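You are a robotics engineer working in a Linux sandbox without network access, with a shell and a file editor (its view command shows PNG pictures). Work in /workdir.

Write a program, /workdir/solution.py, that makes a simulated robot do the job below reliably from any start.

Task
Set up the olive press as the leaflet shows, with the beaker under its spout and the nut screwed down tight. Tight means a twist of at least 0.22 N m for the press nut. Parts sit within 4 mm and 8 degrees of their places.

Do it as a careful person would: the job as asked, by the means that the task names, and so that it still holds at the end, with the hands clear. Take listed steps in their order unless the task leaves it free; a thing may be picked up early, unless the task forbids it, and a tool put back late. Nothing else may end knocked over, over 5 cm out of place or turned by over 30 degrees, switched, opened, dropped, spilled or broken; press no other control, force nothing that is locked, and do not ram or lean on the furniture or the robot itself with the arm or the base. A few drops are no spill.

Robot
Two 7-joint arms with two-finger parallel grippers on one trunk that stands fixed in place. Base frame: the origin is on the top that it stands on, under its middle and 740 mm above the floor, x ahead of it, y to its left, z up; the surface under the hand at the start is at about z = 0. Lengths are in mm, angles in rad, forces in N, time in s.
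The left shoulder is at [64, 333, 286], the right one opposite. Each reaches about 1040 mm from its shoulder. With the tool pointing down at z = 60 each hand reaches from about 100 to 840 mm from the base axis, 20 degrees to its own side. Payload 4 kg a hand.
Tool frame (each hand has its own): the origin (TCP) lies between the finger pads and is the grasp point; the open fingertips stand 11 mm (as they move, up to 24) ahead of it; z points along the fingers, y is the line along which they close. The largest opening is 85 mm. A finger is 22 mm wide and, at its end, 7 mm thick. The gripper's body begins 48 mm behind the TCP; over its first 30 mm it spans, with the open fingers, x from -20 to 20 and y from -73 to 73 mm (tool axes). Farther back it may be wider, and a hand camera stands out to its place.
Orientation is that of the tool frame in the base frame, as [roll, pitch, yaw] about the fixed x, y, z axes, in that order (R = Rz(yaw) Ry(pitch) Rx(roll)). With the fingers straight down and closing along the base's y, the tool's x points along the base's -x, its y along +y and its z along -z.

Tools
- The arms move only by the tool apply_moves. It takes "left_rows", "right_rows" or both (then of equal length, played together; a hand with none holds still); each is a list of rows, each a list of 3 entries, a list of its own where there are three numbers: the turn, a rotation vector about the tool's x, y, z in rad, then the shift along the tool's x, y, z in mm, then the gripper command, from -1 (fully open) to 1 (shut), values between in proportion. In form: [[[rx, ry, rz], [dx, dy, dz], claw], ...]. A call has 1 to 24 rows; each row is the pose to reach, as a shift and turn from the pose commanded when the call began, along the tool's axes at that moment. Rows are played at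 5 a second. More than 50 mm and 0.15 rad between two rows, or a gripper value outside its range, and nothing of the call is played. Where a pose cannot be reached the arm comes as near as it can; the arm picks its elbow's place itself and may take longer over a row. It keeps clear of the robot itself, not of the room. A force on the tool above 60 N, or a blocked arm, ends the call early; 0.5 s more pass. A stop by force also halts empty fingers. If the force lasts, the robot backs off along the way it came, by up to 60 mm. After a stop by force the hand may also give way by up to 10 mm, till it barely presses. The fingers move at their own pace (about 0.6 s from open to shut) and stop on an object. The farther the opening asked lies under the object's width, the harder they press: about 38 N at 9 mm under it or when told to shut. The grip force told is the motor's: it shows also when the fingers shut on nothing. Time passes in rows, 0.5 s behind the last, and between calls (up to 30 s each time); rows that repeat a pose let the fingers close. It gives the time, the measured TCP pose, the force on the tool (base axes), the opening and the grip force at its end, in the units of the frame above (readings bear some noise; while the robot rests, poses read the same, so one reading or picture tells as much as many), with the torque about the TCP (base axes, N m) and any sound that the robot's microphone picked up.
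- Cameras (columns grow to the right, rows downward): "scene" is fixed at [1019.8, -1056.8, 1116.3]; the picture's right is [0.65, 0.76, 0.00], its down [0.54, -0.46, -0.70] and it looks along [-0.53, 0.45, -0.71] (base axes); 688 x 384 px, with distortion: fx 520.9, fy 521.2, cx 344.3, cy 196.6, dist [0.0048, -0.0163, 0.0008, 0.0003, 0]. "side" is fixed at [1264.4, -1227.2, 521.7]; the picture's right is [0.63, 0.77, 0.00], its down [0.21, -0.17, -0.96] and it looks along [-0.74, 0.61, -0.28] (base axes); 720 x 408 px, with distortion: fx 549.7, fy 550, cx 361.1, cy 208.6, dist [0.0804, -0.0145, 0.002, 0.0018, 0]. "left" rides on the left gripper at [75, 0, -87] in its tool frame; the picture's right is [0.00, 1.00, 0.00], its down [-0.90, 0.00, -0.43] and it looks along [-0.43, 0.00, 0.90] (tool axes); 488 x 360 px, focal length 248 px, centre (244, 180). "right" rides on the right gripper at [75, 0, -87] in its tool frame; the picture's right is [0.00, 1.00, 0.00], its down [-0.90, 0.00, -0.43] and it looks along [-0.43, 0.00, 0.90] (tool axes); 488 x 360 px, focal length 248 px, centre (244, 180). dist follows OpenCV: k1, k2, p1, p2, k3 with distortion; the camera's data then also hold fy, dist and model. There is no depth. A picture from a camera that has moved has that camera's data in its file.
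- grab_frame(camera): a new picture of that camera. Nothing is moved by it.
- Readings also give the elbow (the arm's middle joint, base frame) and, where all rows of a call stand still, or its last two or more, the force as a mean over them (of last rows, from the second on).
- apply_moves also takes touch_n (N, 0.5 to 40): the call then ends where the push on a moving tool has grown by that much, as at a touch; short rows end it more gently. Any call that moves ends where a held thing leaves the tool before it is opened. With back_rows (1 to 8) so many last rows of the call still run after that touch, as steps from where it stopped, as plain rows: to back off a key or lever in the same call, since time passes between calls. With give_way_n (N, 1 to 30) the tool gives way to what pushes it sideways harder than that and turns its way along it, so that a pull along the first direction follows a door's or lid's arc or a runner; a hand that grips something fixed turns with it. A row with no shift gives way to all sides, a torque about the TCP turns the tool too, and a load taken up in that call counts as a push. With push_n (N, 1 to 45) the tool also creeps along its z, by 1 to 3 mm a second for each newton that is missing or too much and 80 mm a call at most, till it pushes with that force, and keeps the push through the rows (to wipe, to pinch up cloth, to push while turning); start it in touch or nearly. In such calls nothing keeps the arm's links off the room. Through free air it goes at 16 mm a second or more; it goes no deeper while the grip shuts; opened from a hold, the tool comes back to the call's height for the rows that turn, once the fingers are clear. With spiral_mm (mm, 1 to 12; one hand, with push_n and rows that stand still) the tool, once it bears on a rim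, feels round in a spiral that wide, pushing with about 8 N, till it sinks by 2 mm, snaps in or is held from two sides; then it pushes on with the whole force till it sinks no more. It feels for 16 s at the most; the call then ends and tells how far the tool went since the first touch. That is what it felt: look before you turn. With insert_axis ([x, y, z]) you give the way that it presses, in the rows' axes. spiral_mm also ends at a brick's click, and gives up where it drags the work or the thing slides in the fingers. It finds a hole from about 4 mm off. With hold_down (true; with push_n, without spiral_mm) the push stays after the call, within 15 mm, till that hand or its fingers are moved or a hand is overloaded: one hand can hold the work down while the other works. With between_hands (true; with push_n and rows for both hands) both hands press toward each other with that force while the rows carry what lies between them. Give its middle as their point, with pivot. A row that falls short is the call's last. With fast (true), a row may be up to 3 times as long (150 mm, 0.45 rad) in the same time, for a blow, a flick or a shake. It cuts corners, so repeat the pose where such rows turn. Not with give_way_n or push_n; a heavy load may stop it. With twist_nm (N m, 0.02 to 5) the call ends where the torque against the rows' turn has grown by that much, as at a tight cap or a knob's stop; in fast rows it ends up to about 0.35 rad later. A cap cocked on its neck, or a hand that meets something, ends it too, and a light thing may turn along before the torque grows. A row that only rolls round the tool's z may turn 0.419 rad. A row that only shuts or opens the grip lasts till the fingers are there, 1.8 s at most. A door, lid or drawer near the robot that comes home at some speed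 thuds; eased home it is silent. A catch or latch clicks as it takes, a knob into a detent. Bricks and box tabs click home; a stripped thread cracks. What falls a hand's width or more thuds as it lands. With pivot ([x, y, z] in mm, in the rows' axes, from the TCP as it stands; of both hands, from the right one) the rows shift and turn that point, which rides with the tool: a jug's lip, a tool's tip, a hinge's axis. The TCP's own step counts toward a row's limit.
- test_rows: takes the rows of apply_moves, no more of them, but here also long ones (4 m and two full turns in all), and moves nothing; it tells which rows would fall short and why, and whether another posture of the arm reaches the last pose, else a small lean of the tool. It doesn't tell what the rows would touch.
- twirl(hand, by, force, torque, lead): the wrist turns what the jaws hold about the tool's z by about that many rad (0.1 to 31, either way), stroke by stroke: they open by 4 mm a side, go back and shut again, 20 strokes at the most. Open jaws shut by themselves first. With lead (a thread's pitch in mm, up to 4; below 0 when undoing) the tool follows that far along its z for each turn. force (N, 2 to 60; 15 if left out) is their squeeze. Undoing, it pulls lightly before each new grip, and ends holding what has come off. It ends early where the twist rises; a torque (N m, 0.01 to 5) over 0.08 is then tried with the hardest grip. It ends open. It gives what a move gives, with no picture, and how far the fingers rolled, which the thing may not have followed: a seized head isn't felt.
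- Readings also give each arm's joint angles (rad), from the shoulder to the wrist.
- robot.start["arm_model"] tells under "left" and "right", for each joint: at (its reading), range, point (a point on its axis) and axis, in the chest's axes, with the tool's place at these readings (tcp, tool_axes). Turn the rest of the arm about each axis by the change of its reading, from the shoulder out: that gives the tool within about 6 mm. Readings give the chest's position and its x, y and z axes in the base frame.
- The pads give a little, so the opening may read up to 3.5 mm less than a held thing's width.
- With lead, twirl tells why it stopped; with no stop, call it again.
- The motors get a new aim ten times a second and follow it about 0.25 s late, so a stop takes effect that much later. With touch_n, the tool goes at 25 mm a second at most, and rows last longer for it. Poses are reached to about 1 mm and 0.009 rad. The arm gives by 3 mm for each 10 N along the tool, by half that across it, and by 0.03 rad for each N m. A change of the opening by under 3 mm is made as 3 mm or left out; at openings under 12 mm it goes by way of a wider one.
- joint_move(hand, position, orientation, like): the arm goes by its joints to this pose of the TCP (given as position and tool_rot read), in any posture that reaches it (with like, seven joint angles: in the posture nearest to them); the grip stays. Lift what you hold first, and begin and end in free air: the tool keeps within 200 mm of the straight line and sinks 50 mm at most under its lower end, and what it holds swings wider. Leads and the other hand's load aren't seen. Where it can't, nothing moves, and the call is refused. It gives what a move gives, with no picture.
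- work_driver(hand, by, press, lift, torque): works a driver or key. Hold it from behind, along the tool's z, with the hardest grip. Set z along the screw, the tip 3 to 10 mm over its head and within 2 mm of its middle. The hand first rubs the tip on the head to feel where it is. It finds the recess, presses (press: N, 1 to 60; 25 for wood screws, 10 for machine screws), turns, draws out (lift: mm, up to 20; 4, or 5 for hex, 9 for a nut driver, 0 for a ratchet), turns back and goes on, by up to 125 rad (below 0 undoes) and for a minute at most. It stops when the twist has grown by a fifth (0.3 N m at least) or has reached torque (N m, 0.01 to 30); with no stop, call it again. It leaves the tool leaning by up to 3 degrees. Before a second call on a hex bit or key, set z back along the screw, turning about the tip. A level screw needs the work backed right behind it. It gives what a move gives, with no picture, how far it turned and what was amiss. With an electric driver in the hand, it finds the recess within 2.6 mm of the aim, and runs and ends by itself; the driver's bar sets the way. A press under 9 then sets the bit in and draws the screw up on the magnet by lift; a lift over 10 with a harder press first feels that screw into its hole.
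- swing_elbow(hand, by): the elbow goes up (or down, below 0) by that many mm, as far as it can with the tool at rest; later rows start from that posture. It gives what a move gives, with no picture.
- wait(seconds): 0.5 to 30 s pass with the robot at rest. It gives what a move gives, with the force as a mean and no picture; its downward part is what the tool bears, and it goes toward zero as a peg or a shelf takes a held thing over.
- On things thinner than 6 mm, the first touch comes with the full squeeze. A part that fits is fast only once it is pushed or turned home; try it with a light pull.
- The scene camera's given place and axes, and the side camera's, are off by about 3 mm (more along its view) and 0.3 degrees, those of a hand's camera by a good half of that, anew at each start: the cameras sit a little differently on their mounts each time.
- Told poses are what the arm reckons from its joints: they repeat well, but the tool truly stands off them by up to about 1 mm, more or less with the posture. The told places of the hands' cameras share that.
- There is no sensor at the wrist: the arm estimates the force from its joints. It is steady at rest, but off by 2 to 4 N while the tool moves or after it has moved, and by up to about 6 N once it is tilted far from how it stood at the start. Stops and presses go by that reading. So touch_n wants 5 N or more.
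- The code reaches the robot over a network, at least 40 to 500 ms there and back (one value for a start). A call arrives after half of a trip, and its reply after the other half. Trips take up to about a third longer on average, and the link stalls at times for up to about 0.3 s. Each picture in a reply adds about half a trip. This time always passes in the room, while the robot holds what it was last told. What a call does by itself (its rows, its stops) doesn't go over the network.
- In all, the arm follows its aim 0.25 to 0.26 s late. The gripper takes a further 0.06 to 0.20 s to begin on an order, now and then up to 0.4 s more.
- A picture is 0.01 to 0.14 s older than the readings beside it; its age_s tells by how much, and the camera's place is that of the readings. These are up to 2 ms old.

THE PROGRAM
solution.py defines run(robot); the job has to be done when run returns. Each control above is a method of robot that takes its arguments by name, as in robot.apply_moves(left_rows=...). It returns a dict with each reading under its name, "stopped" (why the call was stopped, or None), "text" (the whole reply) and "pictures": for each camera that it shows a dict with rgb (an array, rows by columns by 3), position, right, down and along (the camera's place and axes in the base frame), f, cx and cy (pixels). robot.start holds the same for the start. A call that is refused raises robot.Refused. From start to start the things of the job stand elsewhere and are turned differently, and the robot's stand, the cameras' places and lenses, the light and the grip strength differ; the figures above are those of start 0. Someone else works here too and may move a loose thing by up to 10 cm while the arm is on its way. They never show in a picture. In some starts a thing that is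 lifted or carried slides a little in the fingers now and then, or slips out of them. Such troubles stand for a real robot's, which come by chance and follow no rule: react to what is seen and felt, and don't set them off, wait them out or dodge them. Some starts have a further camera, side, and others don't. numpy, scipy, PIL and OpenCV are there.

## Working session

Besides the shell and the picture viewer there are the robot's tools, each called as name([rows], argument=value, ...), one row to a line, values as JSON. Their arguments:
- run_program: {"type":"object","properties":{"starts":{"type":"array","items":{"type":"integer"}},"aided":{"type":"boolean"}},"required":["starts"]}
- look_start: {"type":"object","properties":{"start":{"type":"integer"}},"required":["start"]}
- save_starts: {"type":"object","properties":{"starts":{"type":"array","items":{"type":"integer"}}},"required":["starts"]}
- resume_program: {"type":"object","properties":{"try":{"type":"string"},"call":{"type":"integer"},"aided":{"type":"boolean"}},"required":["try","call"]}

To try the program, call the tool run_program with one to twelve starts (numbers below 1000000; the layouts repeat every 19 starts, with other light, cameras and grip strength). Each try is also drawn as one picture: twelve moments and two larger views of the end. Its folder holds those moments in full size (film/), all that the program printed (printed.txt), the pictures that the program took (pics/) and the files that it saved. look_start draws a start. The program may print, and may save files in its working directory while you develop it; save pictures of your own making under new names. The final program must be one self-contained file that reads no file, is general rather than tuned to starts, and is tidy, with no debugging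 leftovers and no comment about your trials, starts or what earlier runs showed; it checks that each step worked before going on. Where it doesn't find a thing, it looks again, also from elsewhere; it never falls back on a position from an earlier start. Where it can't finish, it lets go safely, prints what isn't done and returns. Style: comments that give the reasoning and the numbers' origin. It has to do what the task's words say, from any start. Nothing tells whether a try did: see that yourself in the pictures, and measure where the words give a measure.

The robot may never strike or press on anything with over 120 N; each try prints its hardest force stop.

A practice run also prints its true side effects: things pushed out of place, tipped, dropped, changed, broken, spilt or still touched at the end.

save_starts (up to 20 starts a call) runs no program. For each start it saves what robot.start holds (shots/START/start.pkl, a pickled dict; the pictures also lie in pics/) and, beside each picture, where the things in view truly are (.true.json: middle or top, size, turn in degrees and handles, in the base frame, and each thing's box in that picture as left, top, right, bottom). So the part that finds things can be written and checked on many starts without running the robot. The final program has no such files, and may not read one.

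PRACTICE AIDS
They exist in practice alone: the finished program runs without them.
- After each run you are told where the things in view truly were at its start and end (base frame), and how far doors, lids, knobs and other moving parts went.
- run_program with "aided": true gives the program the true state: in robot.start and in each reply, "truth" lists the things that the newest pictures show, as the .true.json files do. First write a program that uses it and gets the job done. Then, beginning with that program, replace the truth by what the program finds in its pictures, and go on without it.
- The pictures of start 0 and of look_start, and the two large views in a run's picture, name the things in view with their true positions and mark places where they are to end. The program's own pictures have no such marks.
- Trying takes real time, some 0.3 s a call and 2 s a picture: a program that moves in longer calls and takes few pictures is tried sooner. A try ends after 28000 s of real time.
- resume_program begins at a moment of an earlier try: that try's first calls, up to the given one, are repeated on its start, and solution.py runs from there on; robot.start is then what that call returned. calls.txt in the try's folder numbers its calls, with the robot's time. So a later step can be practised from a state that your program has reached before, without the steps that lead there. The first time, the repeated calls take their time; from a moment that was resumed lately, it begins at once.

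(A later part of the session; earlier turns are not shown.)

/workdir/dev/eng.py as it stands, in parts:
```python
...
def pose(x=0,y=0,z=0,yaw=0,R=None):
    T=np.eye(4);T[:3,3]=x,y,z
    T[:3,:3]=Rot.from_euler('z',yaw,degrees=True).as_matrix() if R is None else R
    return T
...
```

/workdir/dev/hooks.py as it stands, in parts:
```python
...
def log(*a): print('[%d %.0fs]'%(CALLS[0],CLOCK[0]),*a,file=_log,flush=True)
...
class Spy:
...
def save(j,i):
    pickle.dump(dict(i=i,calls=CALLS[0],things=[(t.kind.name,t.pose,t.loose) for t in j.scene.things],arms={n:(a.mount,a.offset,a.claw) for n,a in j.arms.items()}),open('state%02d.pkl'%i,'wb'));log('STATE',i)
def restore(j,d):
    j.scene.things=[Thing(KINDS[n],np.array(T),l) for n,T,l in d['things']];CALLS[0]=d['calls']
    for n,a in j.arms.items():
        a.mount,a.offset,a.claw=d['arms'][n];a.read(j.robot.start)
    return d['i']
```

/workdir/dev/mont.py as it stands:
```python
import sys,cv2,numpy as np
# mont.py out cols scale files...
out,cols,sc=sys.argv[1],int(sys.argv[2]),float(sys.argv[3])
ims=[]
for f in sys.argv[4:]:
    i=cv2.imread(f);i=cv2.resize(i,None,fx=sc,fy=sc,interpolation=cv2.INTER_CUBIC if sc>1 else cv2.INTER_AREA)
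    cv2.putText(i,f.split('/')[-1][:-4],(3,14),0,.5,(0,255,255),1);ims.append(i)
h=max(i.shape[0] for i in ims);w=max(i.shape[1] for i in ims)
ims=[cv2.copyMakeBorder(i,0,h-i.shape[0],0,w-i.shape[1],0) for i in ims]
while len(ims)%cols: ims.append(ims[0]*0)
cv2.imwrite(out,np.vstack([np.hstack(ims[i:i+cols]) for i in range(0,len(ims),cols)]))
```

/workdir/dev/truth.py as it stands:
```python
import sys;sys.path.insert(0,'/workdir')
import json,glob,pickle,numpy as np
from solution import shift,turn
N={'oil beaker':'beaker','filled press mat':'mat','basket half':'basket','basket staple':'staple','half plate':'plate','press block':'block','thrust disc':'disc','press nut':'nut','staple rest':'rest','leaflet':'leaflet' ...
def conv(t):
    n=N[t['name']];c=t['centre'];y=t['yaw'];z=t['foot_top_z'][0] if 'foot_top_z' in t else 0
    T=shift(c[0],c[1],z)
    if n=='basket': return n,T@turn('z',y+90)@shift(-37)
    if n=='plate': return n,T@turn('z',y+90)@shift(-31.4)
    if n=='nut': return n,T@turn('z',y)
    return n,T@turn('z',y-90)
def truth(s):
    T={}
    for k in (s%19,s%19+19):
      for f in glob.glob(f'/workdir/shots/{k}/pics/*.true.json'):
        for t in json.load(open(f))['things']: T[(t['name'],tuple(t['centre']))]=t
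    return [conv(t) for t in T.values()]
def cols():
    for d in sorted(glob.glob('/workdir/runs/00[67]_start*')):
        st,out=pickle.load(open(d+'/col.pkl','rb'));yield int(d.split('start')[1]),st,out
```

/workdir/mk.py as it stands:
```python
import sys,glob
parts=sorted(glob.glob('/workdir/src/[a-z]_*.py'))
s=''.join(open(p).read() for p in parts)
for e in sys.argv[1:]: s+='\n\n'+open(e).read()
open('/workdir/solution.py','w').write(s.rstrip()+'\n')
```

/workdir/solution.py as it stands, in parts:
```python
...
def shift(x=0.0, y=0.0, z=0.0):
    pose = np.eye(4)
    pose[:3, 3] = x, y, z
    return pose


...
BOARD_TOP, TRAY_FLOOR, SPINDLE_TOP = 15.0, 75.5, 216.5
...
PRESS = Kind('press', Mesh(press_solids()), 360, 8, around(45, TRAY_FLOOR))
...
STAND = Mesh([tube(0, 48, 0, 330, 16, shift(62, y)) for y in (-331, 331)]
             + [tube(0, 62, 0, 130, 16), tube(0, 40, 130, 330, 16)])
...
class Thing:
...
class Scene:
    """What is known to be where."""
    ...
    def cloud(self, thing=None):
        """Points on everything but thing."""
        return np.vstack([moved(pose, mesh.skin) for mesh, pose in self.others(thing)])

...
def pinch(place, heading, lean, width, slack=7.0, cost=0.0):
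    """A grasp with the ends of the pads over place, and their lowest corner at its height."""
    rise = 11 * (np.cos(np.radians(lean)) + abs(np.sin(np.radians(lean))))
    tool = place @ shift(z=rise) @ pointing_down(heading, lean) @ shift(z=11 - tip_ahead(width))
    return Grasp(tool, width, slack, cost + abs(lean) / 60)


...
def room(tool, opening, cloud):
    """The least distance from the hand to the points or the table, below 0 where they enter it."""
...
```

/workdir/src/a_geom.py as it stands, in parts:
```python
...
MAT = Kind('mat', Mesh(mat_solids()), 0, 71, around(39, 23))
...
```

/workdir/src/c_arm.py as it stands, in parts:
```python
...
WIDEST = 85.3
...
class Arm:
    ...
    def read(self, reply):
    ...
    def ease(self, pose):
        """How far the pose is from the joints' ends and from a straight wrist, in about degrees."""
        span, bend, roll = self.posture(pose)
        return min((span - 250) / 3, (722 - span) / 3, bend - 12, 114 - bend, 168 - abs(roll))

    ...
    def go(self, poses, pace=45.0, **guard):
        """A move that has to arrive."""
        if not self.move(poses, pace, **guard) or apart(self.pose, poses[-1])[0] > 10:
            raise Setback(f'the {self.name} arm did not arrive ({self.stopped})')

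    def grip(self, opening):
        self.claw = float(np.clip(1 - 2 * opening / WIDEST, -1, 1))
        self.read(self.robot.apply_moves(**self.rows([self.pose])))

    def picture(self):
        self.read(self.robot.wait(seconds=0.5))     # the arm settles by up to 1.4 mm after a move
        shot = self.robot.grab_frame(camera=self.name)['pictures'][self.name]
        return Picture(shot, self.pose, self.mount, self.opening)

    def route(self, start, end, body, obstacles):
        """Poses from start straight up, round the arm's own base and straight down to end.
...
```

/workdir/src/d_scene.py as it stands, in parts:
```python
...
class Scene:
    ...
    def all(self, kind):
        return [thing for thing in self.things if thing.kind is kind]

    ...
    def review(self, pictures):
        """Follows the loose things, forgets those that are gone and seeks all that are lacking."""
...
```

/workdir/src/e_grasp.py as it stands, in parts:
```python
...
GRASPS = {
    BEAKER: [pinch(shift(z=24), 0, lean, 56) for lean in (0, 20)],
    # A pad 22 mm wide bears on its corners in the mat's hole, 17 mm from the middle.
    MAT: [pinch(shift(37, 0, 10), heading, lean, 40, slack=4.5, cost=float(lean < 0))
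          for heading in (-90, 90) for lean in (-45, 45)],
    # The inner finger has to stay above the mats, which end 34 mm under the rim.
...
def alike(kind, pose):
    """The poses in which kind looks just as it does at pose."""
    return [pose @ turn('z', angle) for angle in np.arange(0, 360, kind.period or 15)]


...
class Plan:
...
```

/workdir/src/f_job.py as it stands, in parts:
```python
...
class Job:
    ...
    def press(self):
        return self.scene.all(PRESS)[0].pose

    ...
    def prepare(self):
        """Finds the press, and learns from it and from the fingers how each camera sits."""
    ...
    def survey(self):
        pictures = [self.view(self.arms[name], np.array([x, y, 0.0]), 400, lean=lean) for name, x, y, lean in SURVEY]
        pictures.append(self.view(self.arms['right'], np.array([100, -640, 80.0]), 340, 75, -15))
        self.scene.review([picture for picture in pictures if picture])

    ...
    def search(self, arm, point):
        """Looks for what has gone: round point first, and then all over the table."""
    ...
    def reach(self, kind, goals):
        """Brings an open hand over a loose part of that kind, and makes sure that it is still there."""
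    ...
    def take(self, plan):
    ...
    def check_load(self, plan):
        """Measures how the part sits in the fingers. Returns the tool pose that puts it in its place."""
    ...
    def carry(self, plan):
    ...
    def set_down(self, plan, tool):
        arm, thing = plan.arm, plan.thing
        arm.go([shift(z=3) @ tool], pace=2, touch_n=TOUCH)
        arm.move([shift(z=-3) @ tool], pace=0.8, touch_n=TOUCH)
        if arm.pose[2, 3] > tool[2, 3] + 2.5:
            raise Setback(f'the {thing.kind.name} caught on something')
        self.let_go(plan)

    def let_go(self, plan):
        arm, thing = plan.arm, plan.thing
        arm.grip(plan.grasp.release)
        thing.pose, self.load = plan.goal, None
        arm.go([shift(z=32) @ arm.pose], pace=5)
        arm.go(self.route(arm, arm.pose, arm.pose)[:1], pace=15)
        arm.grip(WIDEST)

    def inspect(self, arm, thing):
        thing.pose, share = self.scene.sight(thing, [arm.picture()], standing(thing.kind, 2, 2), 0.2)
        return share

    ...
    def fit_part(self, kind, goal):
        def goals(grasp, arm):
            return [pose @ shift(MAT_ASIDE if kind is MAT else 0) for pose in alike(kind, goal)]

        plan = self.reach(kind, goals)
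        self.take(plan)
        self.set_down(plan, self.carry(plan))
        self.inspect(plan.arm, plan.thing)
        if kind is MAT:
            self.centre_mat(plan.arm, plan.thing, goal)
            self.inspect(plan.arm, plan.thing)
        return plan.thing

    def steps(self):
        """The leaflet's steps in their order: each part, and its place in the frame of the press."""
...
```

run_program(starts=[0])

```text
start 0: the program ran to its end; ended at 179 s after 107 calls; force stops 0; side effects: none; picture: runs/008_start0/film.png
truly, at the start (base frame, mm): oil beaker middle [157.0, -734.0, 23.0], turned 96.0 degrees; filled press mat middle [412.0, -502.0, 12.0], turned 94.0 degrees; filled press mat middle [419.0, -711.0, 12.0], turned 91.0 degrees; basket half middle [174.0, -526.0, 40.0], turned 78.0 degrees; basket staple middle [299.0, -530.0, 37.0], turned 88.0 degrees; half plate middle [450.0, -103.0, 16.0], turned 102.0 degrees; basket half middle [139.0, -81.0, 40.0], turned 78.0 degrees; basket staple middle [301.0, -474.0, 37.0], turned 88.0 degrees; half plate middle [463.0, 68.0, 16.0], turned 90.0 degrees; press block middle [261.0, -149.0, 12.0], turned 90.0 degrees; press block middle [293.0, -98.0, 12.0], turned 101.0 degrees; press block middle [259.0, -23.0, 12.0], turned 72.0 degrees; press block middle [320.0, 36.0, 12.0], turned 90.0 degrees; thrust disc middle [283.0, -729.0, 9.0], turned 103.0 degrees; press nut middle [291.0, 111.0, 11.0], turned -150.0 degrees; staple rest middle [300.0, -502.0, 20.0], turned 88.0 degrees
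truly, at the end (base frame, mm): oil beaker middle [374.0, -300.0, 39.0], turned 96.0 degrees; filled press mat middle [412.0, -502.0, 12.0], turned 94.0 degrees; filled press mat middle [418.0, -711.0, 12.0], turned 91.0 degrees; basket half middle [174.0, -526.0, 40.0], turned 78.0 degrees; basket staple middle [299.0, -530.0, 37.0], turned 88.0 degrees; half plate middle [450.0, -103.0, 16.0], turned 102.0 degrees; basket half middle [139.0, -81.0, 40.0], turned 78.0 degrees; basket staple middle [301.0, -474.0, 37.0], turned 88.0 degrees; half plate middle [463.0, 68.0, 16.0], turned 90.0 degrees; press block middle [261.0, -149.0, 12.0], turned 90.0 degrees; press block middle [293.0, -98.0, 12.0], turned 101.0 degrees; press block middle [259.0, -23.0, 12.0], turned 72.0 degrees; press block middle [320.0, 36.0, 12.0], turned 90.0 degrees; thrust disc middle [283.0, -729.0, 9.0], turned 103.0 degrees; press nut middle [291.0, 111.0, 11.0], turned -150.0 degrees; staple rest middle [300.0, -502.0, 20.0], turned 88.0 degrees
FAIL Setback('the right arm did not arrive (stopped in row 5 (right hand): the held thing left the tool; the commanded pose is now the measured one)')
```

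```bash
cd /workdir/runs/008_start0; cut -c1-330 log.txt | head -70; ls *.jpg; wc -l calls.txt; cd ../..; python3 dev/mont.py v/a.png 3 0.6 runs/008_start0/o*.jpg
```

```text
[1 1s]     r 1  [ 386.6 -447.9  445.5] F [ 0.1 -0.1  0.2] Mz 0.02 w 85.3 0.1 
[4 3s]     l 1  [375.4 -23.4 448.4] F [ 0.2 -0.3 -0.2] Mz -0.01 w 85.3 0.1 
[8 11s]     l 1  [351.  329.7 400.1] F [-1.3 -1.8  0.3] Mz 0.07 w 85.3 0.0 
[26 43s]     r 1  [ 350.1 -739.5  399.8] F [-2.3  2.   1.5] Mz -0.06 w 85.3 0.1 
[40 70s] press [ 245.2 -299.6    0.     0.     0.     0.1] [(array([0. , 0. , 0.2]), array([-0.4,  0.3, -3.5,  0.2,  0.1,  0.1])), (array([0.6, 0.8, 0.3]), array([ 0.4,  0.5,  3.7, -0.1, -0.1, -0. ]))]
[69 107s]   review 7 gone [] new [('leaflet', [55.0, -669.0]), ('basket half', [176.0, -89.0]), ('basket half', [211.0, -533.0]), ('mat', [419.0, -711.0]), ('mat', [413.0, -501.0]), ('staple rest', [300.0, -502.0]), ('staple', [299.0, -531.0]), ('staple', [300.0, -475.0]), ('half plate', [481.0, -97.0]), ('half plate', [495.0, 6
[69 107s] STATE 0
[70 107s] plan beaker right at [ 156.7 -733.8    0.2] lean 0 room 20.0/12.5 ease 19/10
[73 122s]   review 1 gone [] new [] moved [] lacks []
[74 124s]     r 1  [ 155.7 -733.   110.6] F [-2.6  1.7  1. ] Mz 0.16 w 69.9 0.0 
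[75 124s]     r 1  [ 157.7 -733.4   88.4] F [-3.3 -0.6  0.5] Mz 0.13 w 69.9 0.1 
[77 129s]     r 1  [ 156.3 -734.4   44.8] F [-2.3  0.5 -0.4] Mz 0.05 w 54.8 37.7 
[80 132s]   held [-0.4  0.1  1.2  0.2 -1.  -0.2] share 0.89 n 359 w 54.8
[84 141s]   held [-0.1  0.   0.6  0.4 -0.9  0. ] share 0.93 n 362 w 54.8
[85 142s]     r 1  [ 395.6 -299.4  144.8] F [-2.7  1.8 -1. ] Mz 0.0 w 54.8 37.7 
[89 150s]   held [ 0.  -0.   0.4  0.2 -1.   0.2] share 0.91 n 323 w 54.8
[90 152s]     r 1 {'touch_n': 9.0} [ 373.1 -300.    62.5] F [-2.3  1.7 -0.5] Mz 0.0 w 54.8 38.2 
[91 154s]     r 8 {'touch_n': 9.0} [ 374.  -300.2   60.6] F [-2.1  2.  -0.1] Mz 0.09 w 54.8 37.6 stopped in row 8 (right hand): the force on the tool changed by as much as was asked; the commanded pose now lies on the row's line, as far along as the tool got
[92 155s]     r 1  [ 374.  -300.2   60.5] F [-2.2  2.4 -0.4] Mz 0.11 w 59.7 0.1 
[95 159s]     r 1  [ 373.  -299.7  112.9] F [-1.8  0.4 -1.9] Mz -0.3 w 85.3 0.1 
[97 161s]   inspect beaker [128.5  -0.3  15.4] yaw -15.0 share 0.94
[97 161s] STATE 1
[98 161s] plan mat right at [ 419.5 -711.1    0. ] lean -45 room 20.0/4.7 ease 36/42
[100 169s]     r 1  [ 457.8 -712.8  112.9] F [-1.7  1.7 -0.2] Mz 0.13 w 85.3 0.1 
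[102 170s]   review 1 gone [] new [] moved [] lacks []
[103 172s]     r 1  [ 457.7 -712.7  112.8] F [-1.6  1.9 -0.2] Mz 0.11 w 49.3 0.0 
[104 172s]     r 1  [ 457.1 -712.5   78.4] F [-0.1  0.6 -2.1] Mz 0.12 w 49.3 0.1 
[106 177s]     r 1  [ 455.8 -713.4   34.1] F [-0.2  1.8 -0.1] Mz 0.22 w 37.1 38.1 
[107 179s]     r 5  [ 455.4 -713.5   60.7] F [-2.7  2.  -1.3] Mz 0.08 w 0.0 30.3 stopped in row 5 (right hand): the held thing left the tool; the commanded pose is now the measured one
[107 179s] Traceback (most recent call last):
  File "solution.py", line 1183, in run
    j.fit_part(k,j.press@g);save(j,i+1)
    ~~~~~~~~~~^^^^^^^^^^^^^
  File "solution.py", line 1089, in fit_part
    self.take(plan)
    ~~~~~~~~~^^^^^^
  File "solution.py", line 1017, in take
    arm.go([shift(z=30) @ arm.pose], pace=6)
    ~~~~~~^^^^^^^^^^^^^^^^^^^^^^^^^^^^^^^^^^
  File "solution.py", line 625, in go
    raise Setback(f'the {self.name} arm did not arrive ({self.stopped})')
<run_path>.Setback: the right arm did not arrive (stopped in row 5 (right hand): the held thing left the tool; the commanded pose is now the measured one)

o073_rev.jpg
o080_held.jpg
o084_held.jpg
o089_held.jpg
o097_insp.jpg
o102_rev.jpg
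107 calls.txt
```

View /workdir/v/a.png

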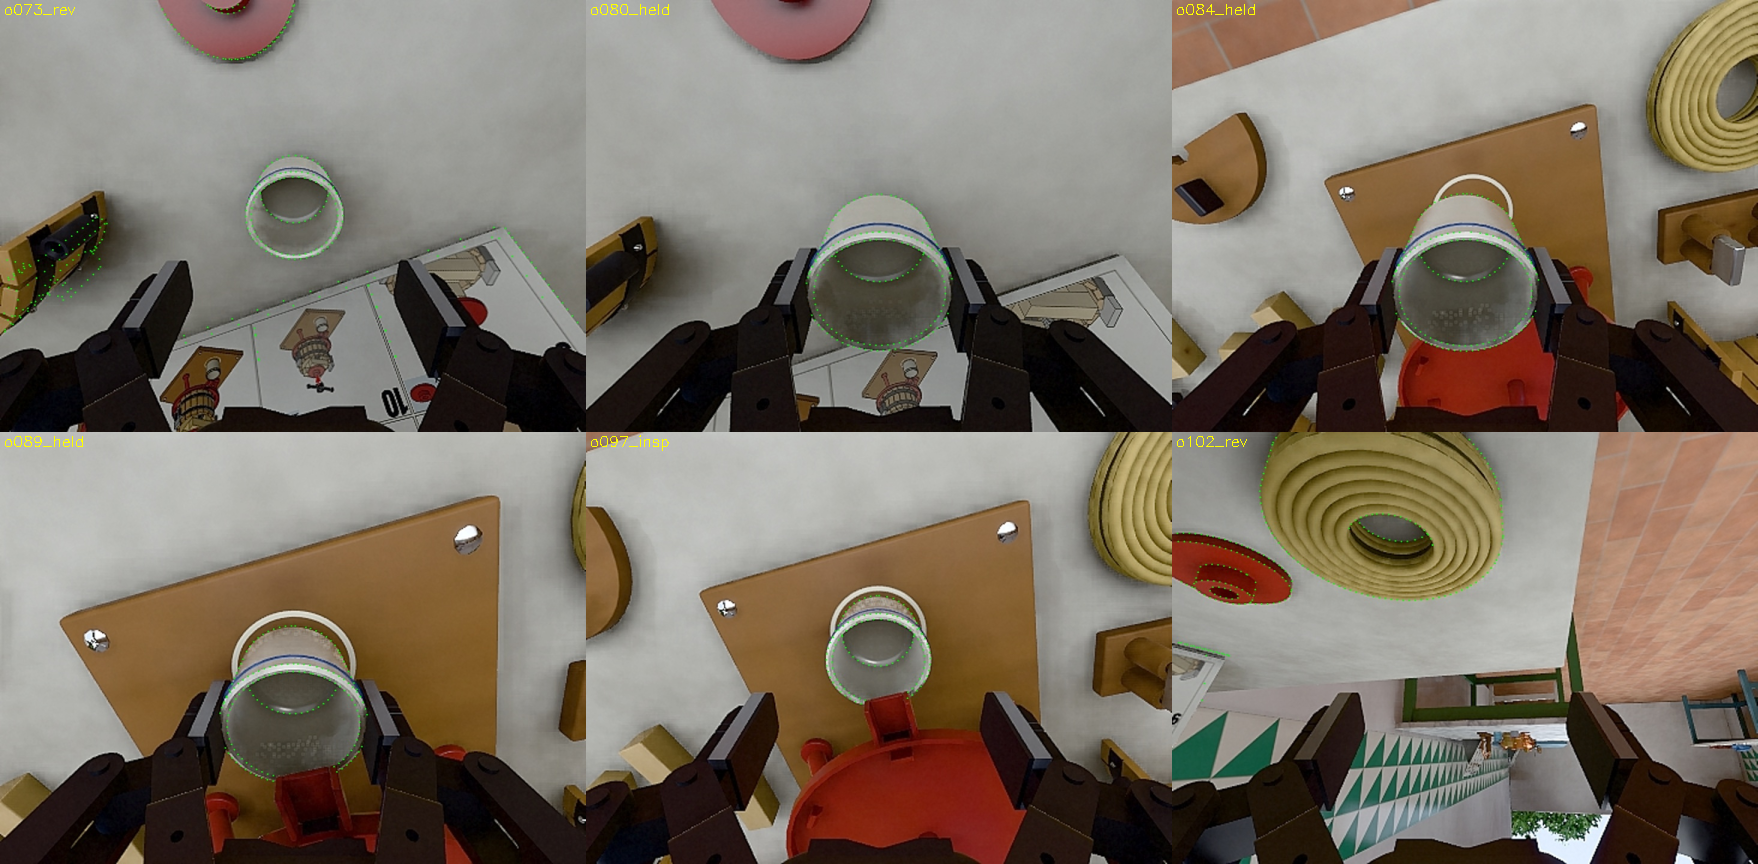

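```bash
cd /workdir/dev; cat > t_e.py <<'E'
from truth import *
from solution import *
np.set_printoptions(suppress=True,precision=1,linewidth=170)
F=TRAY_FLOOR
sc=Scene();sc.things=[Thing(PRESS,np.eye(4))]
c=sc.cloud()[len(STAND.skin):];c=c[c[:,2]>90]
a=np.radians(np.arange(0,360,10));c=np.array([(6.8*np.cos(t),6.8*np.sin(t),z) for t in a for z in np.arange(80,216,2)])
for d in (10,12):
 for lean in (-25,-20,-15,10,15,20,25):
    g=pinch(shift(36.5,0,5),-90,lean,41)
    print(d,lean,np.array([room(shift(d*np.cos(t),d*np.sin(t),F)@g.tool,45,c) for t in np.radians([-70,-60,-50,-40,-30,0,30,40,50,60,70])]))
E
python3 t_e.py; rm -f log.txt
```

```text
10 -25 [ -1.   -0.9  -0.5  -0.   -1.   -4.9  -8.6  -9.4 -10.2 -11.1 -11.7]
10 -20 [ -2.7  -1.9  -1.3  -1.9  -3.1  -7.1 -10.7 -11.8 -12.8 -13.5 -13.4]
10 -15 [ -3.7  -3.9  -3.5  -4.5  -5.7  -9.3 -12.7 -13.3 -13.3 -13.1 -11.6]
10 10 [-13.4 -13.3 -13.4 -13.4 -13.3 -11.5  -8.5  -7.1  -6.3  -7.1  -8. ]
10 15 [-11.6 -13.1 -13.3 -13.3 -12.7  -9.3  -5.7  -4.5  -3.5  -3.9  -3.7]
10 20 [-13.4 -13.5 -12.8 -11.8 -10.7  -7.1  -3.1  -1.9  -1.3  -1.9  -2.7]
10 25 [-11.7 -11.1 -10.2  -9.4  -8.6  -4.9  -1.   -0.   -0.5  -0.9  -1. ]
12 -25 [ -0.1   0.6   1.    1.2  -0.3  -4.9  -9.1 -10.  -11.5 -12.6 -13.3]
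12 -20 [ -1.3  -0.8   0.   -1.2  -2.1  -7.  -11.  -12.1 -13.5 -13.3 -12.9]
12 -15 [ -2.6  -2.3  -2.4  -3.3  -4.9  -8.8 -12.6 -13.4 -13.3 -13.3 -11.7]
12 10 [-13.5 -13.5 -13.5 -13.3 -13.1 -10.7  -7.6  -6.2  -4.8  -5.9  -6.7]
12 15 [-11.7 -13.3 -13.3 -13.4 -12.6  -8.8  -4.9  -3.3  -2.4  -2.3  -2.6]
12 20 [-12.9 -13.3 -13.5 -12.1 -11.   -7.   -2.1  -1.2   0.   -0.8  -1.3]
12 25 [-13.3 -12.6 -11.5 -10.   -9.1  -4.9  -0.3   1.2   1.    0.6  -0.1]
```

```bash
cd /workdir; cat > dev/embed.py <<'E'
# embed.py statefile -> dev/x_state.py
import sys,pickle,base64
b=open(sys.argv[1],'rb').read();print('call',pickle.loads(b)['calls'])
open('/workdir/dev/x_state.py','w').write('import base64\nSTATE=pickle.loads(base64.b64decode(%r))\n'%base64.b64encode(b).decode())
E
python3 dev/embed.py runs/008_start0/state01.pkl
cat > dev/x_mat.py <<'E'
def run(robot):
    j=Job(Spy(robot));restore(j,STATE);arm=j.arms['right'];mat=j.scene.all(MAT)[0]
    for lean,z in [(30,5),(-30,9),(-38,8),(-45,5),(-45,10),(0,5)]:
        log('TRY',lean,z)
        GRASPS[MAT]=[pinch(shift(36.5,0,z),-90,lean,41,slack=4)]
        g=GRASPS[MAT][0];c=j.scene.cloud(mat)
        q=max(alike(MAT,mat.pose),key=lambda q:min(arm.ease(q@g.tool),20)+room(q@g.tool,50,c))
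        p=Plan(arm,mat,g,inv(mat.pose)@q,q,0);base=q
        arm.go(j.route(arm,arm.pose,p.pick)[:-1]);j.inspect(arm,mat);base=mat.pose@p.spin;p.goal=base
        try:
            j.take(p);f=arm.force
            arm.read(j.robot.wait(seconds=8));t=j.check_load(p);log('force',f,arm.force)
            j.set_down(p,t)
        except Setback as e:
            log('fail',e);mat.pose=base;j.load=None;arm.go([shift(z=60)@arm.pose]);arm.grip(WIDEST)
E
python3 mk.py dev/hooks.py dev/x_state.py dev/x_mat.py
```

```text
call 97
```

resume_program(try="008_start0", call=97)

```text
start 0: the program ran to its end; ended at 374 s after 108 calls; force stops 0; side effects: none; picture: runs/009_start0/film.png
truly, at the start (base frame, mm): oil beaker middle [157.0, -734.0, 23.0], turned 96.0 degrees; filled press mat middle [412.0, -502.0, 12.0], turned 94.0 degrees; filled press mat middle [419.0, -711.0, 12.0], turned 91.0 degrees; basket half middle [174.0, -526.0, 40.0], turned 78.0 degrees; basket staple middle [299.0, -530.0, 37.0], turned 88.0 degrees; half plate middle [450.0, -103.0, 16.0], turned 102.0 degrees; basket half middle [139.0, -81.0, 40.0], turned 78.0 degrees; basket staple middle [301.0, -474.0, 37.0], turned 88.0 degrees; half plate middle [463.0, 68.0, 16.0], turned 90.0 degrees; press block middle [261.0, -149.0, 12.0], turned 90.0 degrees; press block middle [293.0, -98.0, 12.0], turned 101.0 degrees; press block middle [259.0, -23.0, 12.0], turned 72.0 degrees; press block middle [320.0, 36.0, 12.0], turned 90.0 degrees; thrust disc middle [283.0, -729.0, 9.0], turned 103.0 degrees; press nut middle [291.0, 111.0, 11.0], turned -150.0 degrees; staple rest middle [300.0, -502.0, 20.0], turned 88.0 degrees
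truly, at the end (base frame, mm): oil beaker middle [374.0, -300.0, 39.0], turned 96.0 degrees; filled press mat middle [412.0, -502.0, 12.0], turned 94.0 degrees; filled press mat middle [420.0, -715.0, 12.0], turned 92.0 degrees; basket half middle [174.0, -526.0, 40.0], turned 78.0 degrees; basket staple middle [299.0, -530.0, 37.0], turned 88.0 degrees; half plate middle [450.0, -103.0, 16.0], turned 102.0 degrees; basket half middle [139.0, -81.0, 40.0], turned 78.0 degrees; basket staple middle [301.0, -474.0, 37.0], turned 88.0 degrees; half plate middle [463.0, 68.0, 16.0], turned 90.0 degrees; press block middle [261.0, -149.0, 12.0], turned 90.0 degrees; press block middle [293.0, -98.0, 12.0], turned 101.0 degrees; press block middle [259.0, -23.0, 12.0], turned 72.0 degrees; press block middle [320.0, 36.0, 12.0], turned 90.0 degrees; thrust disc middle [283.0, -729.0, 9.0], turned 103.0 degrees; press nut middle [291.0, 111.0, 11.0], turned -150.0 degrees; staple rest middle [300.0, -502.0, 20.0], turned 88.0 degrees
```

```bash
cd /workdir/runs/009_start0; grep -v "  r 1 .* 0\.[01] $" log.txt | cut -c1-170; cd ../..; python3 dev/mont.py v/a.png 3 0.6 $(ls runs/009_start0/o*held.jpg | head -6)
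```

```text
[97 0s] TRY 30 5
[101 172s]   inspect mat [ 173.5 -412.     0.3] yaw -0.1 share 0.98
[105 179s]     r 1  [ 434.4 -744.8   28.9] F [-0.4  0.1  1.6] Mz -0.07 w 39.1 37.1 
[108 183s] fail the mat is not in the fingers
[110 185s] TRY -30 9
[113 190s]   inspect mat [ 173.1 -414.8    0.2] yaw -75.1 share 0.87
[117 196s]     r 1  [ 422.2 -750.9   34.8] F [-2.6 -0.9  0.2] Mz 0.2 w 38.3 37.7 
[120 199s]   held [-0.8 -0.   1.   0.6 -0.3  0.9] share 0.92 n 245 w 38.3
[123 209s]   held [-0.5  0.1  0.8  0.9 -0.3  1.3] share 0.93 n 244 w 38.3
[123 209s] force [-1.   0.1 -1. ] [-0.9  0.1 -0.9]
[129 223s] TRY -38 8
[132 225s]   inspect mat [ 172.9 -415.1    0.2] yaw -75.1 share 0.84
[136 233s]     r 1  [ 421.5 -752.    34.1] F [-2.8  2.2  4.4] Mz -0.16 w 38.0 36.8 
[139 236s]   held [ 0.4  0.1  1.7  0.5 -0.  -0.3] share 0.98 n 252 w 38.0
[142 246s]   held [ 0.5  0.2  1.7  0.6  0.  -0.3] share 0.96 n 256 w 38.0
[142 246s] force [-2.9 -0.6 -0.6] [-3.1 -0.5 -0.5]
[148 259s] TRY -45 5
[151 267s]   inspect mat [ 173.  -415.6    0.2] yaw -75.1 share 0.98
[155 275s]     r 1  [ 417.8 -677.6   30.9] F [-2.1  2.3  5. ] Mz 0.45 w 39.1 37.8 
[158 278s]   held [ 1.7 -0.4  1.5  0.2 -0.3 -0.7] share 0.93 n 258 w 38.9
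[161 288s]   held [ 1.7 -0.5  1.5  0.2 -0.3 -0.8] share 0.93 n 258 w 38.9
[161 288s] force [-0.4  0.1 -2.1] [-0.9  0.2 -2.2]
[167 301s] TRY -45 10
[170 303s]   inspect mat [ 173.6 -415.3    0.2] yaw 104.9 share 0.99
[174 311s]     r 1  [ 417.2 -677.7   34.2] F [-2.6 -0.2  2.4] Mz 0.05 w 37.1 37.1 
[177 314s]   held [ 0.5  0.3 -0.1  0.1  0.  -0.6] share 0.93 n 259 w 37.1
[180 324s]   held [ 0.4  0.2  0.  -0.1  0.  -0.8] share 0.95 n 258 w 37.1
[180 324s] force [ 0.4  1.9 -2. ] [ 0.2  1.9 -2.2]
[182 331s]     r 8 {'touch_n': 9.0} [ 417.3 -677.8   34.1] F [ 0.   1.8 -0.6] Mz 0.27 w 37.1 37.3 stopped in row 8 (right hand): the force on the tool changed by as much 
[186 337s]     r 1  [ 417.1 -677.   112.6] F [-0.5  1.9  0. ] Mz 0.16 w 85.3 0.2 
[186 337s] TRY 0 5
[189 340s]   inspect mat [ 173.8 -415.6    0.4] yaw 104.9 share 0.99
[193 348s]     r 1  [ 419.8 -679.3   28. ] F [-2.  -1.4  0.8] Mz -0.03 w 38.3 37.5 
[196 351s]   held [ 0.3  1.4  0.2 -0.2 -0.3 -0.1] share 0.99 n 271 w 38.3
[199 361s]   held [ 0.4  1.5  0.2 -0.1 -0.4  0. ] share 0.98 n 272 w 38.3
[199 361s] force [-2.4  0.6 -4.2] [-2.5  0.8 -4. ]
```

View /workdir/v/a.png

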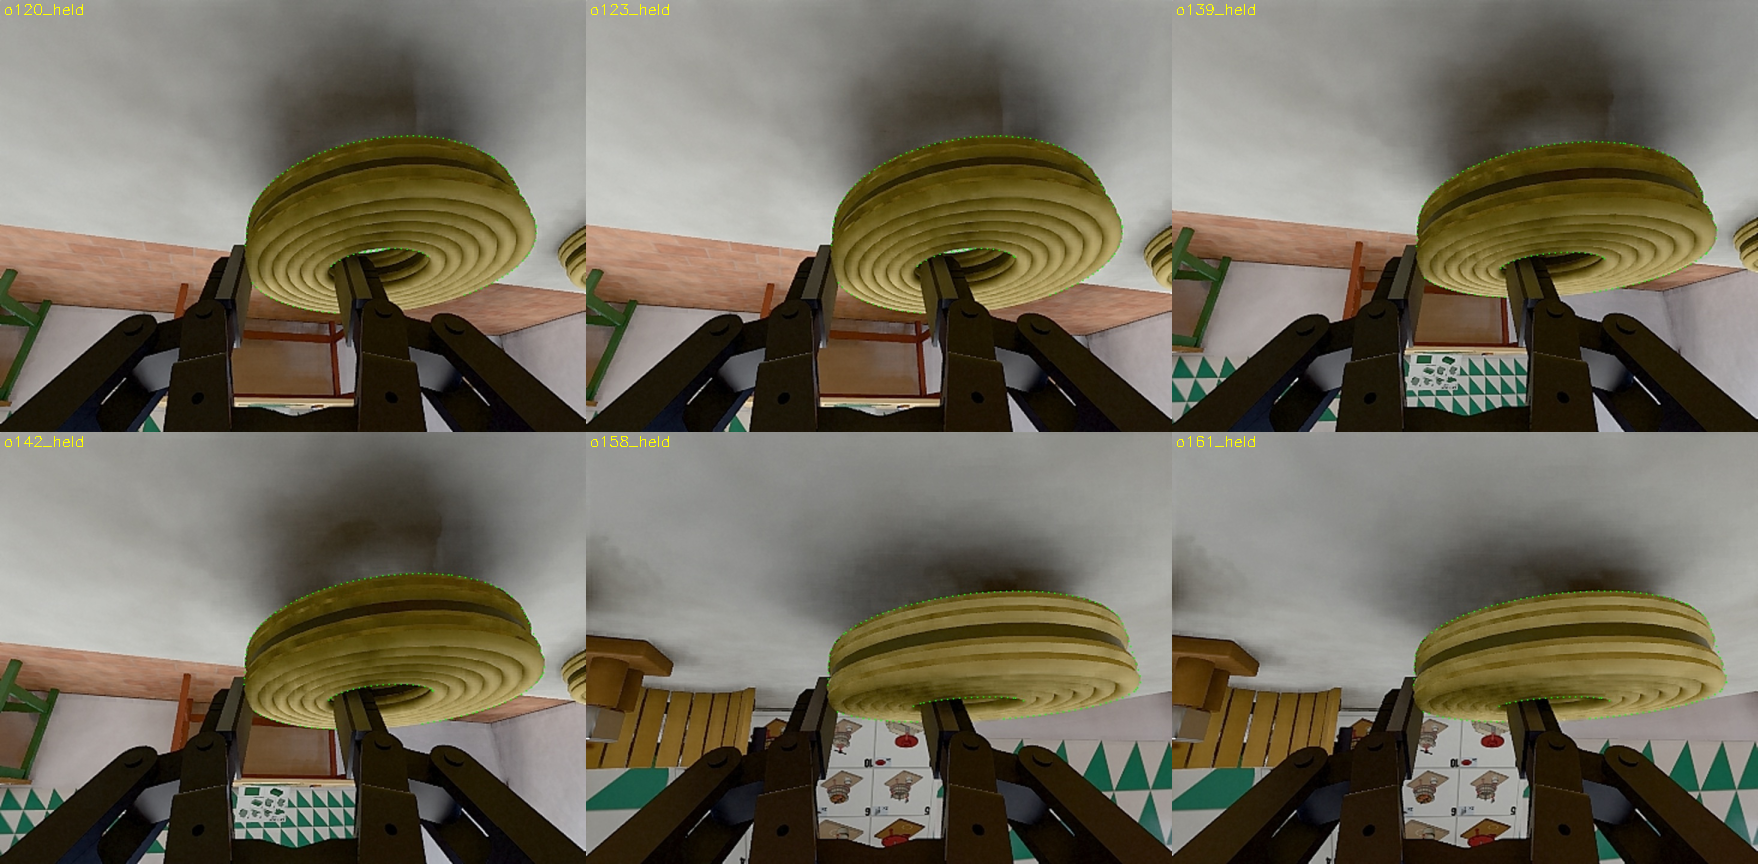

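```bash
cd /workdir; python3 - <<'E'
p='src/e_grasp.py';s=open(p).read()
s=s.replace("pinch(shift(37, 0, 10), heading, lean, 40,","pinch(shift(37.3, 0, 9), heading, lean, 39.5,")
open(p,'w').write(s)
p='src/f_job.py';s=open(p).read()
s=s.replace('''        plan = self.reach(kind, goals)
        self.take(plan)
        self.set_down(plan, self.carry(plan))
''','''        for _ in range(4):
            plan = self.reach(kind, goals)
            try:
                self.take(plan)
                self.set_down(plan, self.carry(plan))
                break
            except Setback as setback:
                print(setback)
                if plan.arm.opening > 3:
                    raise
                self.load = None
                self.scene.things.remove(plan.thing)
                self.withdraw(plan.arm)
                self.scene.review([plan.arm.picture()])
                self.search(plan.arm, plan.arm.pose[:3, 3])
''')
s=s.replace('''        arm.go([shift(z=32) @ arm.pose], pace=5)
        arm.go(self.route(arm, arm.pose, arm.pose)[:1], pace=15)
        arm.grip(WIDEST)
''','''        arm.go([shift(z=32) @ arm.pose], pace=5)
        self.withdraw(arm)

    def withdraw(self, arm):
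        arm.go(self.route(arm, arm.pose, arm.pose)[:1], pace=15)
        arm.grip(WIDEST)
''')
s=s.replace('''        arm.go(self.route(arm, arm.pose, arm.pose)[:1], pace=15)
        arm.grip(WIDEST)
        mat.pose = goal''','''        self.withdraw(arm)
        mat.pose = goal''')
open(p,'w').write(s)
E
cat > dev/x_run.py <<'E'
def run(robot):
    j=Job(Spy(robot))
    try:
        if 'STATE' in globals(): n=restore(j,STATE)
        else: j.prepare();j.survey();save(j,0);n=0
        for i,(k,g) in list(enumerate(j.steps()))[n:]:
            j.fit_part(k,j.press@g);save(j,i+1)
    except Exception as e:
        log(traceback.format_exc());print('FAIL',repr(e))
E
python3 mk.py dev/hooks.py dev/x_state.py dev/x_run.py
```

```text
(no output)
```

resume_program(try="008_start0", call=97)

```text
start 0: the program ran to its end; ended at 365 s after 109 calls; force stops 0; side effects: none; picture: runs/010_start0/film.png
truly, at the start (base frame, mm): oil beaker middle [157.0, -734.0, 23.0], turned 96.0 degrees; filled press mat middle [412.0, -502.0, 12.0], turned 94.0 degrees; filled press mat middle [419.0, -711.0, 12.0], turned 91.0 degrees; basket half middle [174.0, -526.0, 40.0], turned 78.0 degrees; basket staple middle [299.0, -530.0, 37.0], turned 88.0 degrees; half plate middle [450.0, -103.0, 16.0], turned 102.0 degrees; basket half middle [139.0, -81.0, 40.0], turned 78.0 degrees; basket staple middle [301.0, -474.0, 37.0], turned 88.0 degrees; half plate middle [463.0, 68.0, 16.0], turned 90.0 degrees; press block middle [261.0, -149.0, 12.0], turned 90.0 degrees; press block middle [293.0, -98.0, 12.0], turned 101.0 degrees; press block middle [259.0, -23.0, 12.0], turned 72.0 degrees; press block middle [320.0, 36.0, 12.0], turned 90.0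 degrees; thrust disc middle [283.0, -729.0, 9.0], turned 103.0 degrees; press nut middle [291.0, 111.0, 11.0], turned -150.0 degrees; staple rest middle [300.0, -502.0, 20.0], turned 88.0 degrees
truly, at the end (base frame, mm): oil beaker middle [374.0, -300.0, 39.0], turned 96.0 degrees; filled press mat middle [247.0, -298.0, 110.0], turned 122.0 degrees; filled press mat middle [246.0, -299.0, 87.0], turned 91.0 degrees; basket half middle [174.0, -526.0, 40.0], turned 78.0 degrees; basket staple middle [299.0, -530.0, 37.0], turned 88.0 degrees; half plate middle [450.0, -103.0, 16.0], turned 102.0 degrees; basket half middle [207.0, -300.0, 115.0], turned 90.0 degrees; basket staple middle [301.0, -474.0, 37.0], turned 88.0 degrees; half plate middle [463.0, 68.0, 16.0], turned 90.0 degrees; press block middle [261.0, -149.0, 12.0], turned 90.0 degrees; press block middle [293.0, -98.0, 12.0], turned 101.0 degrees; press block middle [259.0, -23.0, 12.0], turned 72.0 degrees; press block middle [320.0, 36.0, 12.0], turned 90.0 degrees; thrust disc middle [283.0, -729.0, 9.0], turned 103.0 degrees; press nut middle [291.0, 111.0, 11.0], turned -150.0 degrees; staple rest middle [300.0, -502.0, 20.0], turned 88.0 degrees
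FAIL Setback('the right arm did not arrive (stopped in row 15 (right hand): the arm was blocked; the commanded pose is now the measured one)')
```

```bash
cd /workdir/runs/010_start0; grep -v "  r 1 .* 0\.[01] $" log.txt | cut -c1-200; cd ../..; ls runs/010_start0/*.jpg | wc -l; python3 dev/mont.py v/a.png 4 0.5 $(ls runs/010_start0/o*.jpg | tail -n +4)
```

```text
[98 0s] plan mat right at [ 419.5 -711.1    0. ] lean -45 room 20.0/5.2 ease 36/42
[102 171s]   review 1 gone [] new [] moved [] lacks []
[106 178s]     r 1  [ 457.3 -713.7   32.7] F [-1.4  1.8 -0.8] Mz 0.25 w 38.0 37.5 
[109 181s]   held [ 0.2  0.5 -0.2 -0.4  0.2  2. ] share 0.94 n 262 w 37.7
[113 190s]   held [ 0.2  0.5 -0.1 -0.3  0.3  2.1] share 0.92 n 263 w 37.7
[114 192s]     r 1  [ 291.8 -303.6  268.8] F [-0.2  0.2 -2.5] Mz -0.14 w 37.7 37.5 
[118 202s]   held [ 0.2  0.6 -0.2 -0.3  0.2  2.3] share 0.97 n 259 w 37.7
[126 215s]   inspect mat [ 8.7 -2.2 75.5] yaw -15.0 share 0.93
[137 235s]   inspect mat [ 0.2  0.5 75.5] yaw -0.0 share 0.99
[137 235s] STATE 2
[138 235s] plan mat right at [ 412.7 -501.4   -0.1] lean -45 room 20.0/4.9 ease 46/31
[142 244s]   review 1 gone [] new [] moved [] lacks []
[146 252s]     r 1  [ 446.1 -519.7   33.1] F [-0.4  1.5  3.6] Mz 0.0 w 38.3 37.7 
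[149 255s]   held [ 2.3  0.1  1.7 -0.2 -0.1  0.1] share 0.72 n 264 w 37.1
[152 262s]   held [ 5.1  1.2  4.2  1.2 -2.1 -3. ] share 0.98 n 269 w 34.8
[157 273s]   held [ 5.1  1.2  4.2  1.2 -2.2 -3. ] share 0.91 n 254 w 34.8
[158 274s]     r 1 {'touch_n': 9.0} [ 293.2 -295.   141. ] F [-1.8 -0.8 -1.3] Mz 0.02 w 34.8 31.2 
[159 277s]     r 8 {'touch_n': 9.0} [ 293.1 -294.5  137.5] F [-1.2 -1.8  1.6] Mz 0.17 w 34.8 32.3 stopped in row 8 (right hand): the force on the tool changed by as much as was asked; the commanded po
[165 284s]   inspect mat [ 8.9  2.  98.4] yaw 15.0 share 0.95
[176 305s]   inspect mat [ 1.5  1.7 98.6] yaw 0.0 share 0.97
[176 305s] STATE 3
[178 310s] plan basket half left at [176.5 -88.9  -0.1] lean 20 room 20.0/8.9 ease 17/39
[181 317s]   review 1 gone [] new [] moved [('block', np.float64(1.9))] lacks []
[182 319s]     l 1  [137.1 -34.6 113.1] F [-1.6 -0.2 -0.8] Mz -0.02 w 20.9 0.1 
[183 320s]     l 1  [136.4 -33.8 112.9] F [-1.3 -0.2  0.2] Mz 0.02 w 20.9 0.1 
[185 323s]     l 1  [137.2 -33.8  82.4] F [-2.2 -2.6  2. ] Mz 0.07 w 8.7 37.9 
[188 326s]   held [-0.6  0.1  2.2  1.9 -0.4  0.3] share 0.84 n 719 w 8.7
[191 332s]   held [-0.5  0.   2.1  1.8 -0.4  0.3] share 0.82 n 723 w 8.7
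[192 333s]     l 1  [ 194.1 -254.8  249.1] F [-1.2 -1.9 -4.2] Mz 0.07 w 8.7 37.7 
[195 340s]   held [-0.3  0.1  1.7  1.6 -0.5  0.2] share 0.82 n 711 w 8.7
[198 345s]     l 1  [ 194.8 -254.9  155.7] F [-0.9 -1.9 -0.7] Mz 0.07 w 14.5 0.0 
[201 350s]     l 1  [ 195.1 -254.3  246.7] F [-2.6 -1.5 -2.3] Mz -0.04 w 85.3 0.0 
[203 352s]   inspect basket half [ 0.4 -0.2 75.5] yaw -179.7 share 0.78
[203 352s] STATE 4
[205 358s] plan basket half right at [ 210.6 -533.     0.2] lean 20 room 20.0/9.3 ease 7/27
[206 365s]     r 16  [ 182.3 -549.5  162.2] F [-1.   1.4  0.3] Mz -0.02 w 85.3 0.1 stopped in row 15 (right hand): the arm was blocked; the commanded pose is now the measured one
[206 365s] Traceback (most recent call last):
  File "solution.py", line 1202, in run
    j.fit_part(k,j.press@g);save(j,i+1)
    ~~~~~~~~~~^^^^^^^^^^^^^
  File "solution.py", line 1091, in fit_part
    plan = self.reach(kind, goals)
  File "solution.py", line 1000, in reach
    arm.go(self.route(arm, arm.pose, plan.pick)[:-1])
    ~~~~~~^^^^^^^^^^^^^^^^^^^^^^^^^^^^^^^^^^^^^^^^^^^
  File "solution.py", line 625, in go
    raise Setback(f'the {self.name} arm did not arrive ({self.stopped})')
<run_path>.Setback: the right arm did not arrive (stopped in row 15 (right hand): the arm was blocked; the commanded pose is now the measured one)

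17
```

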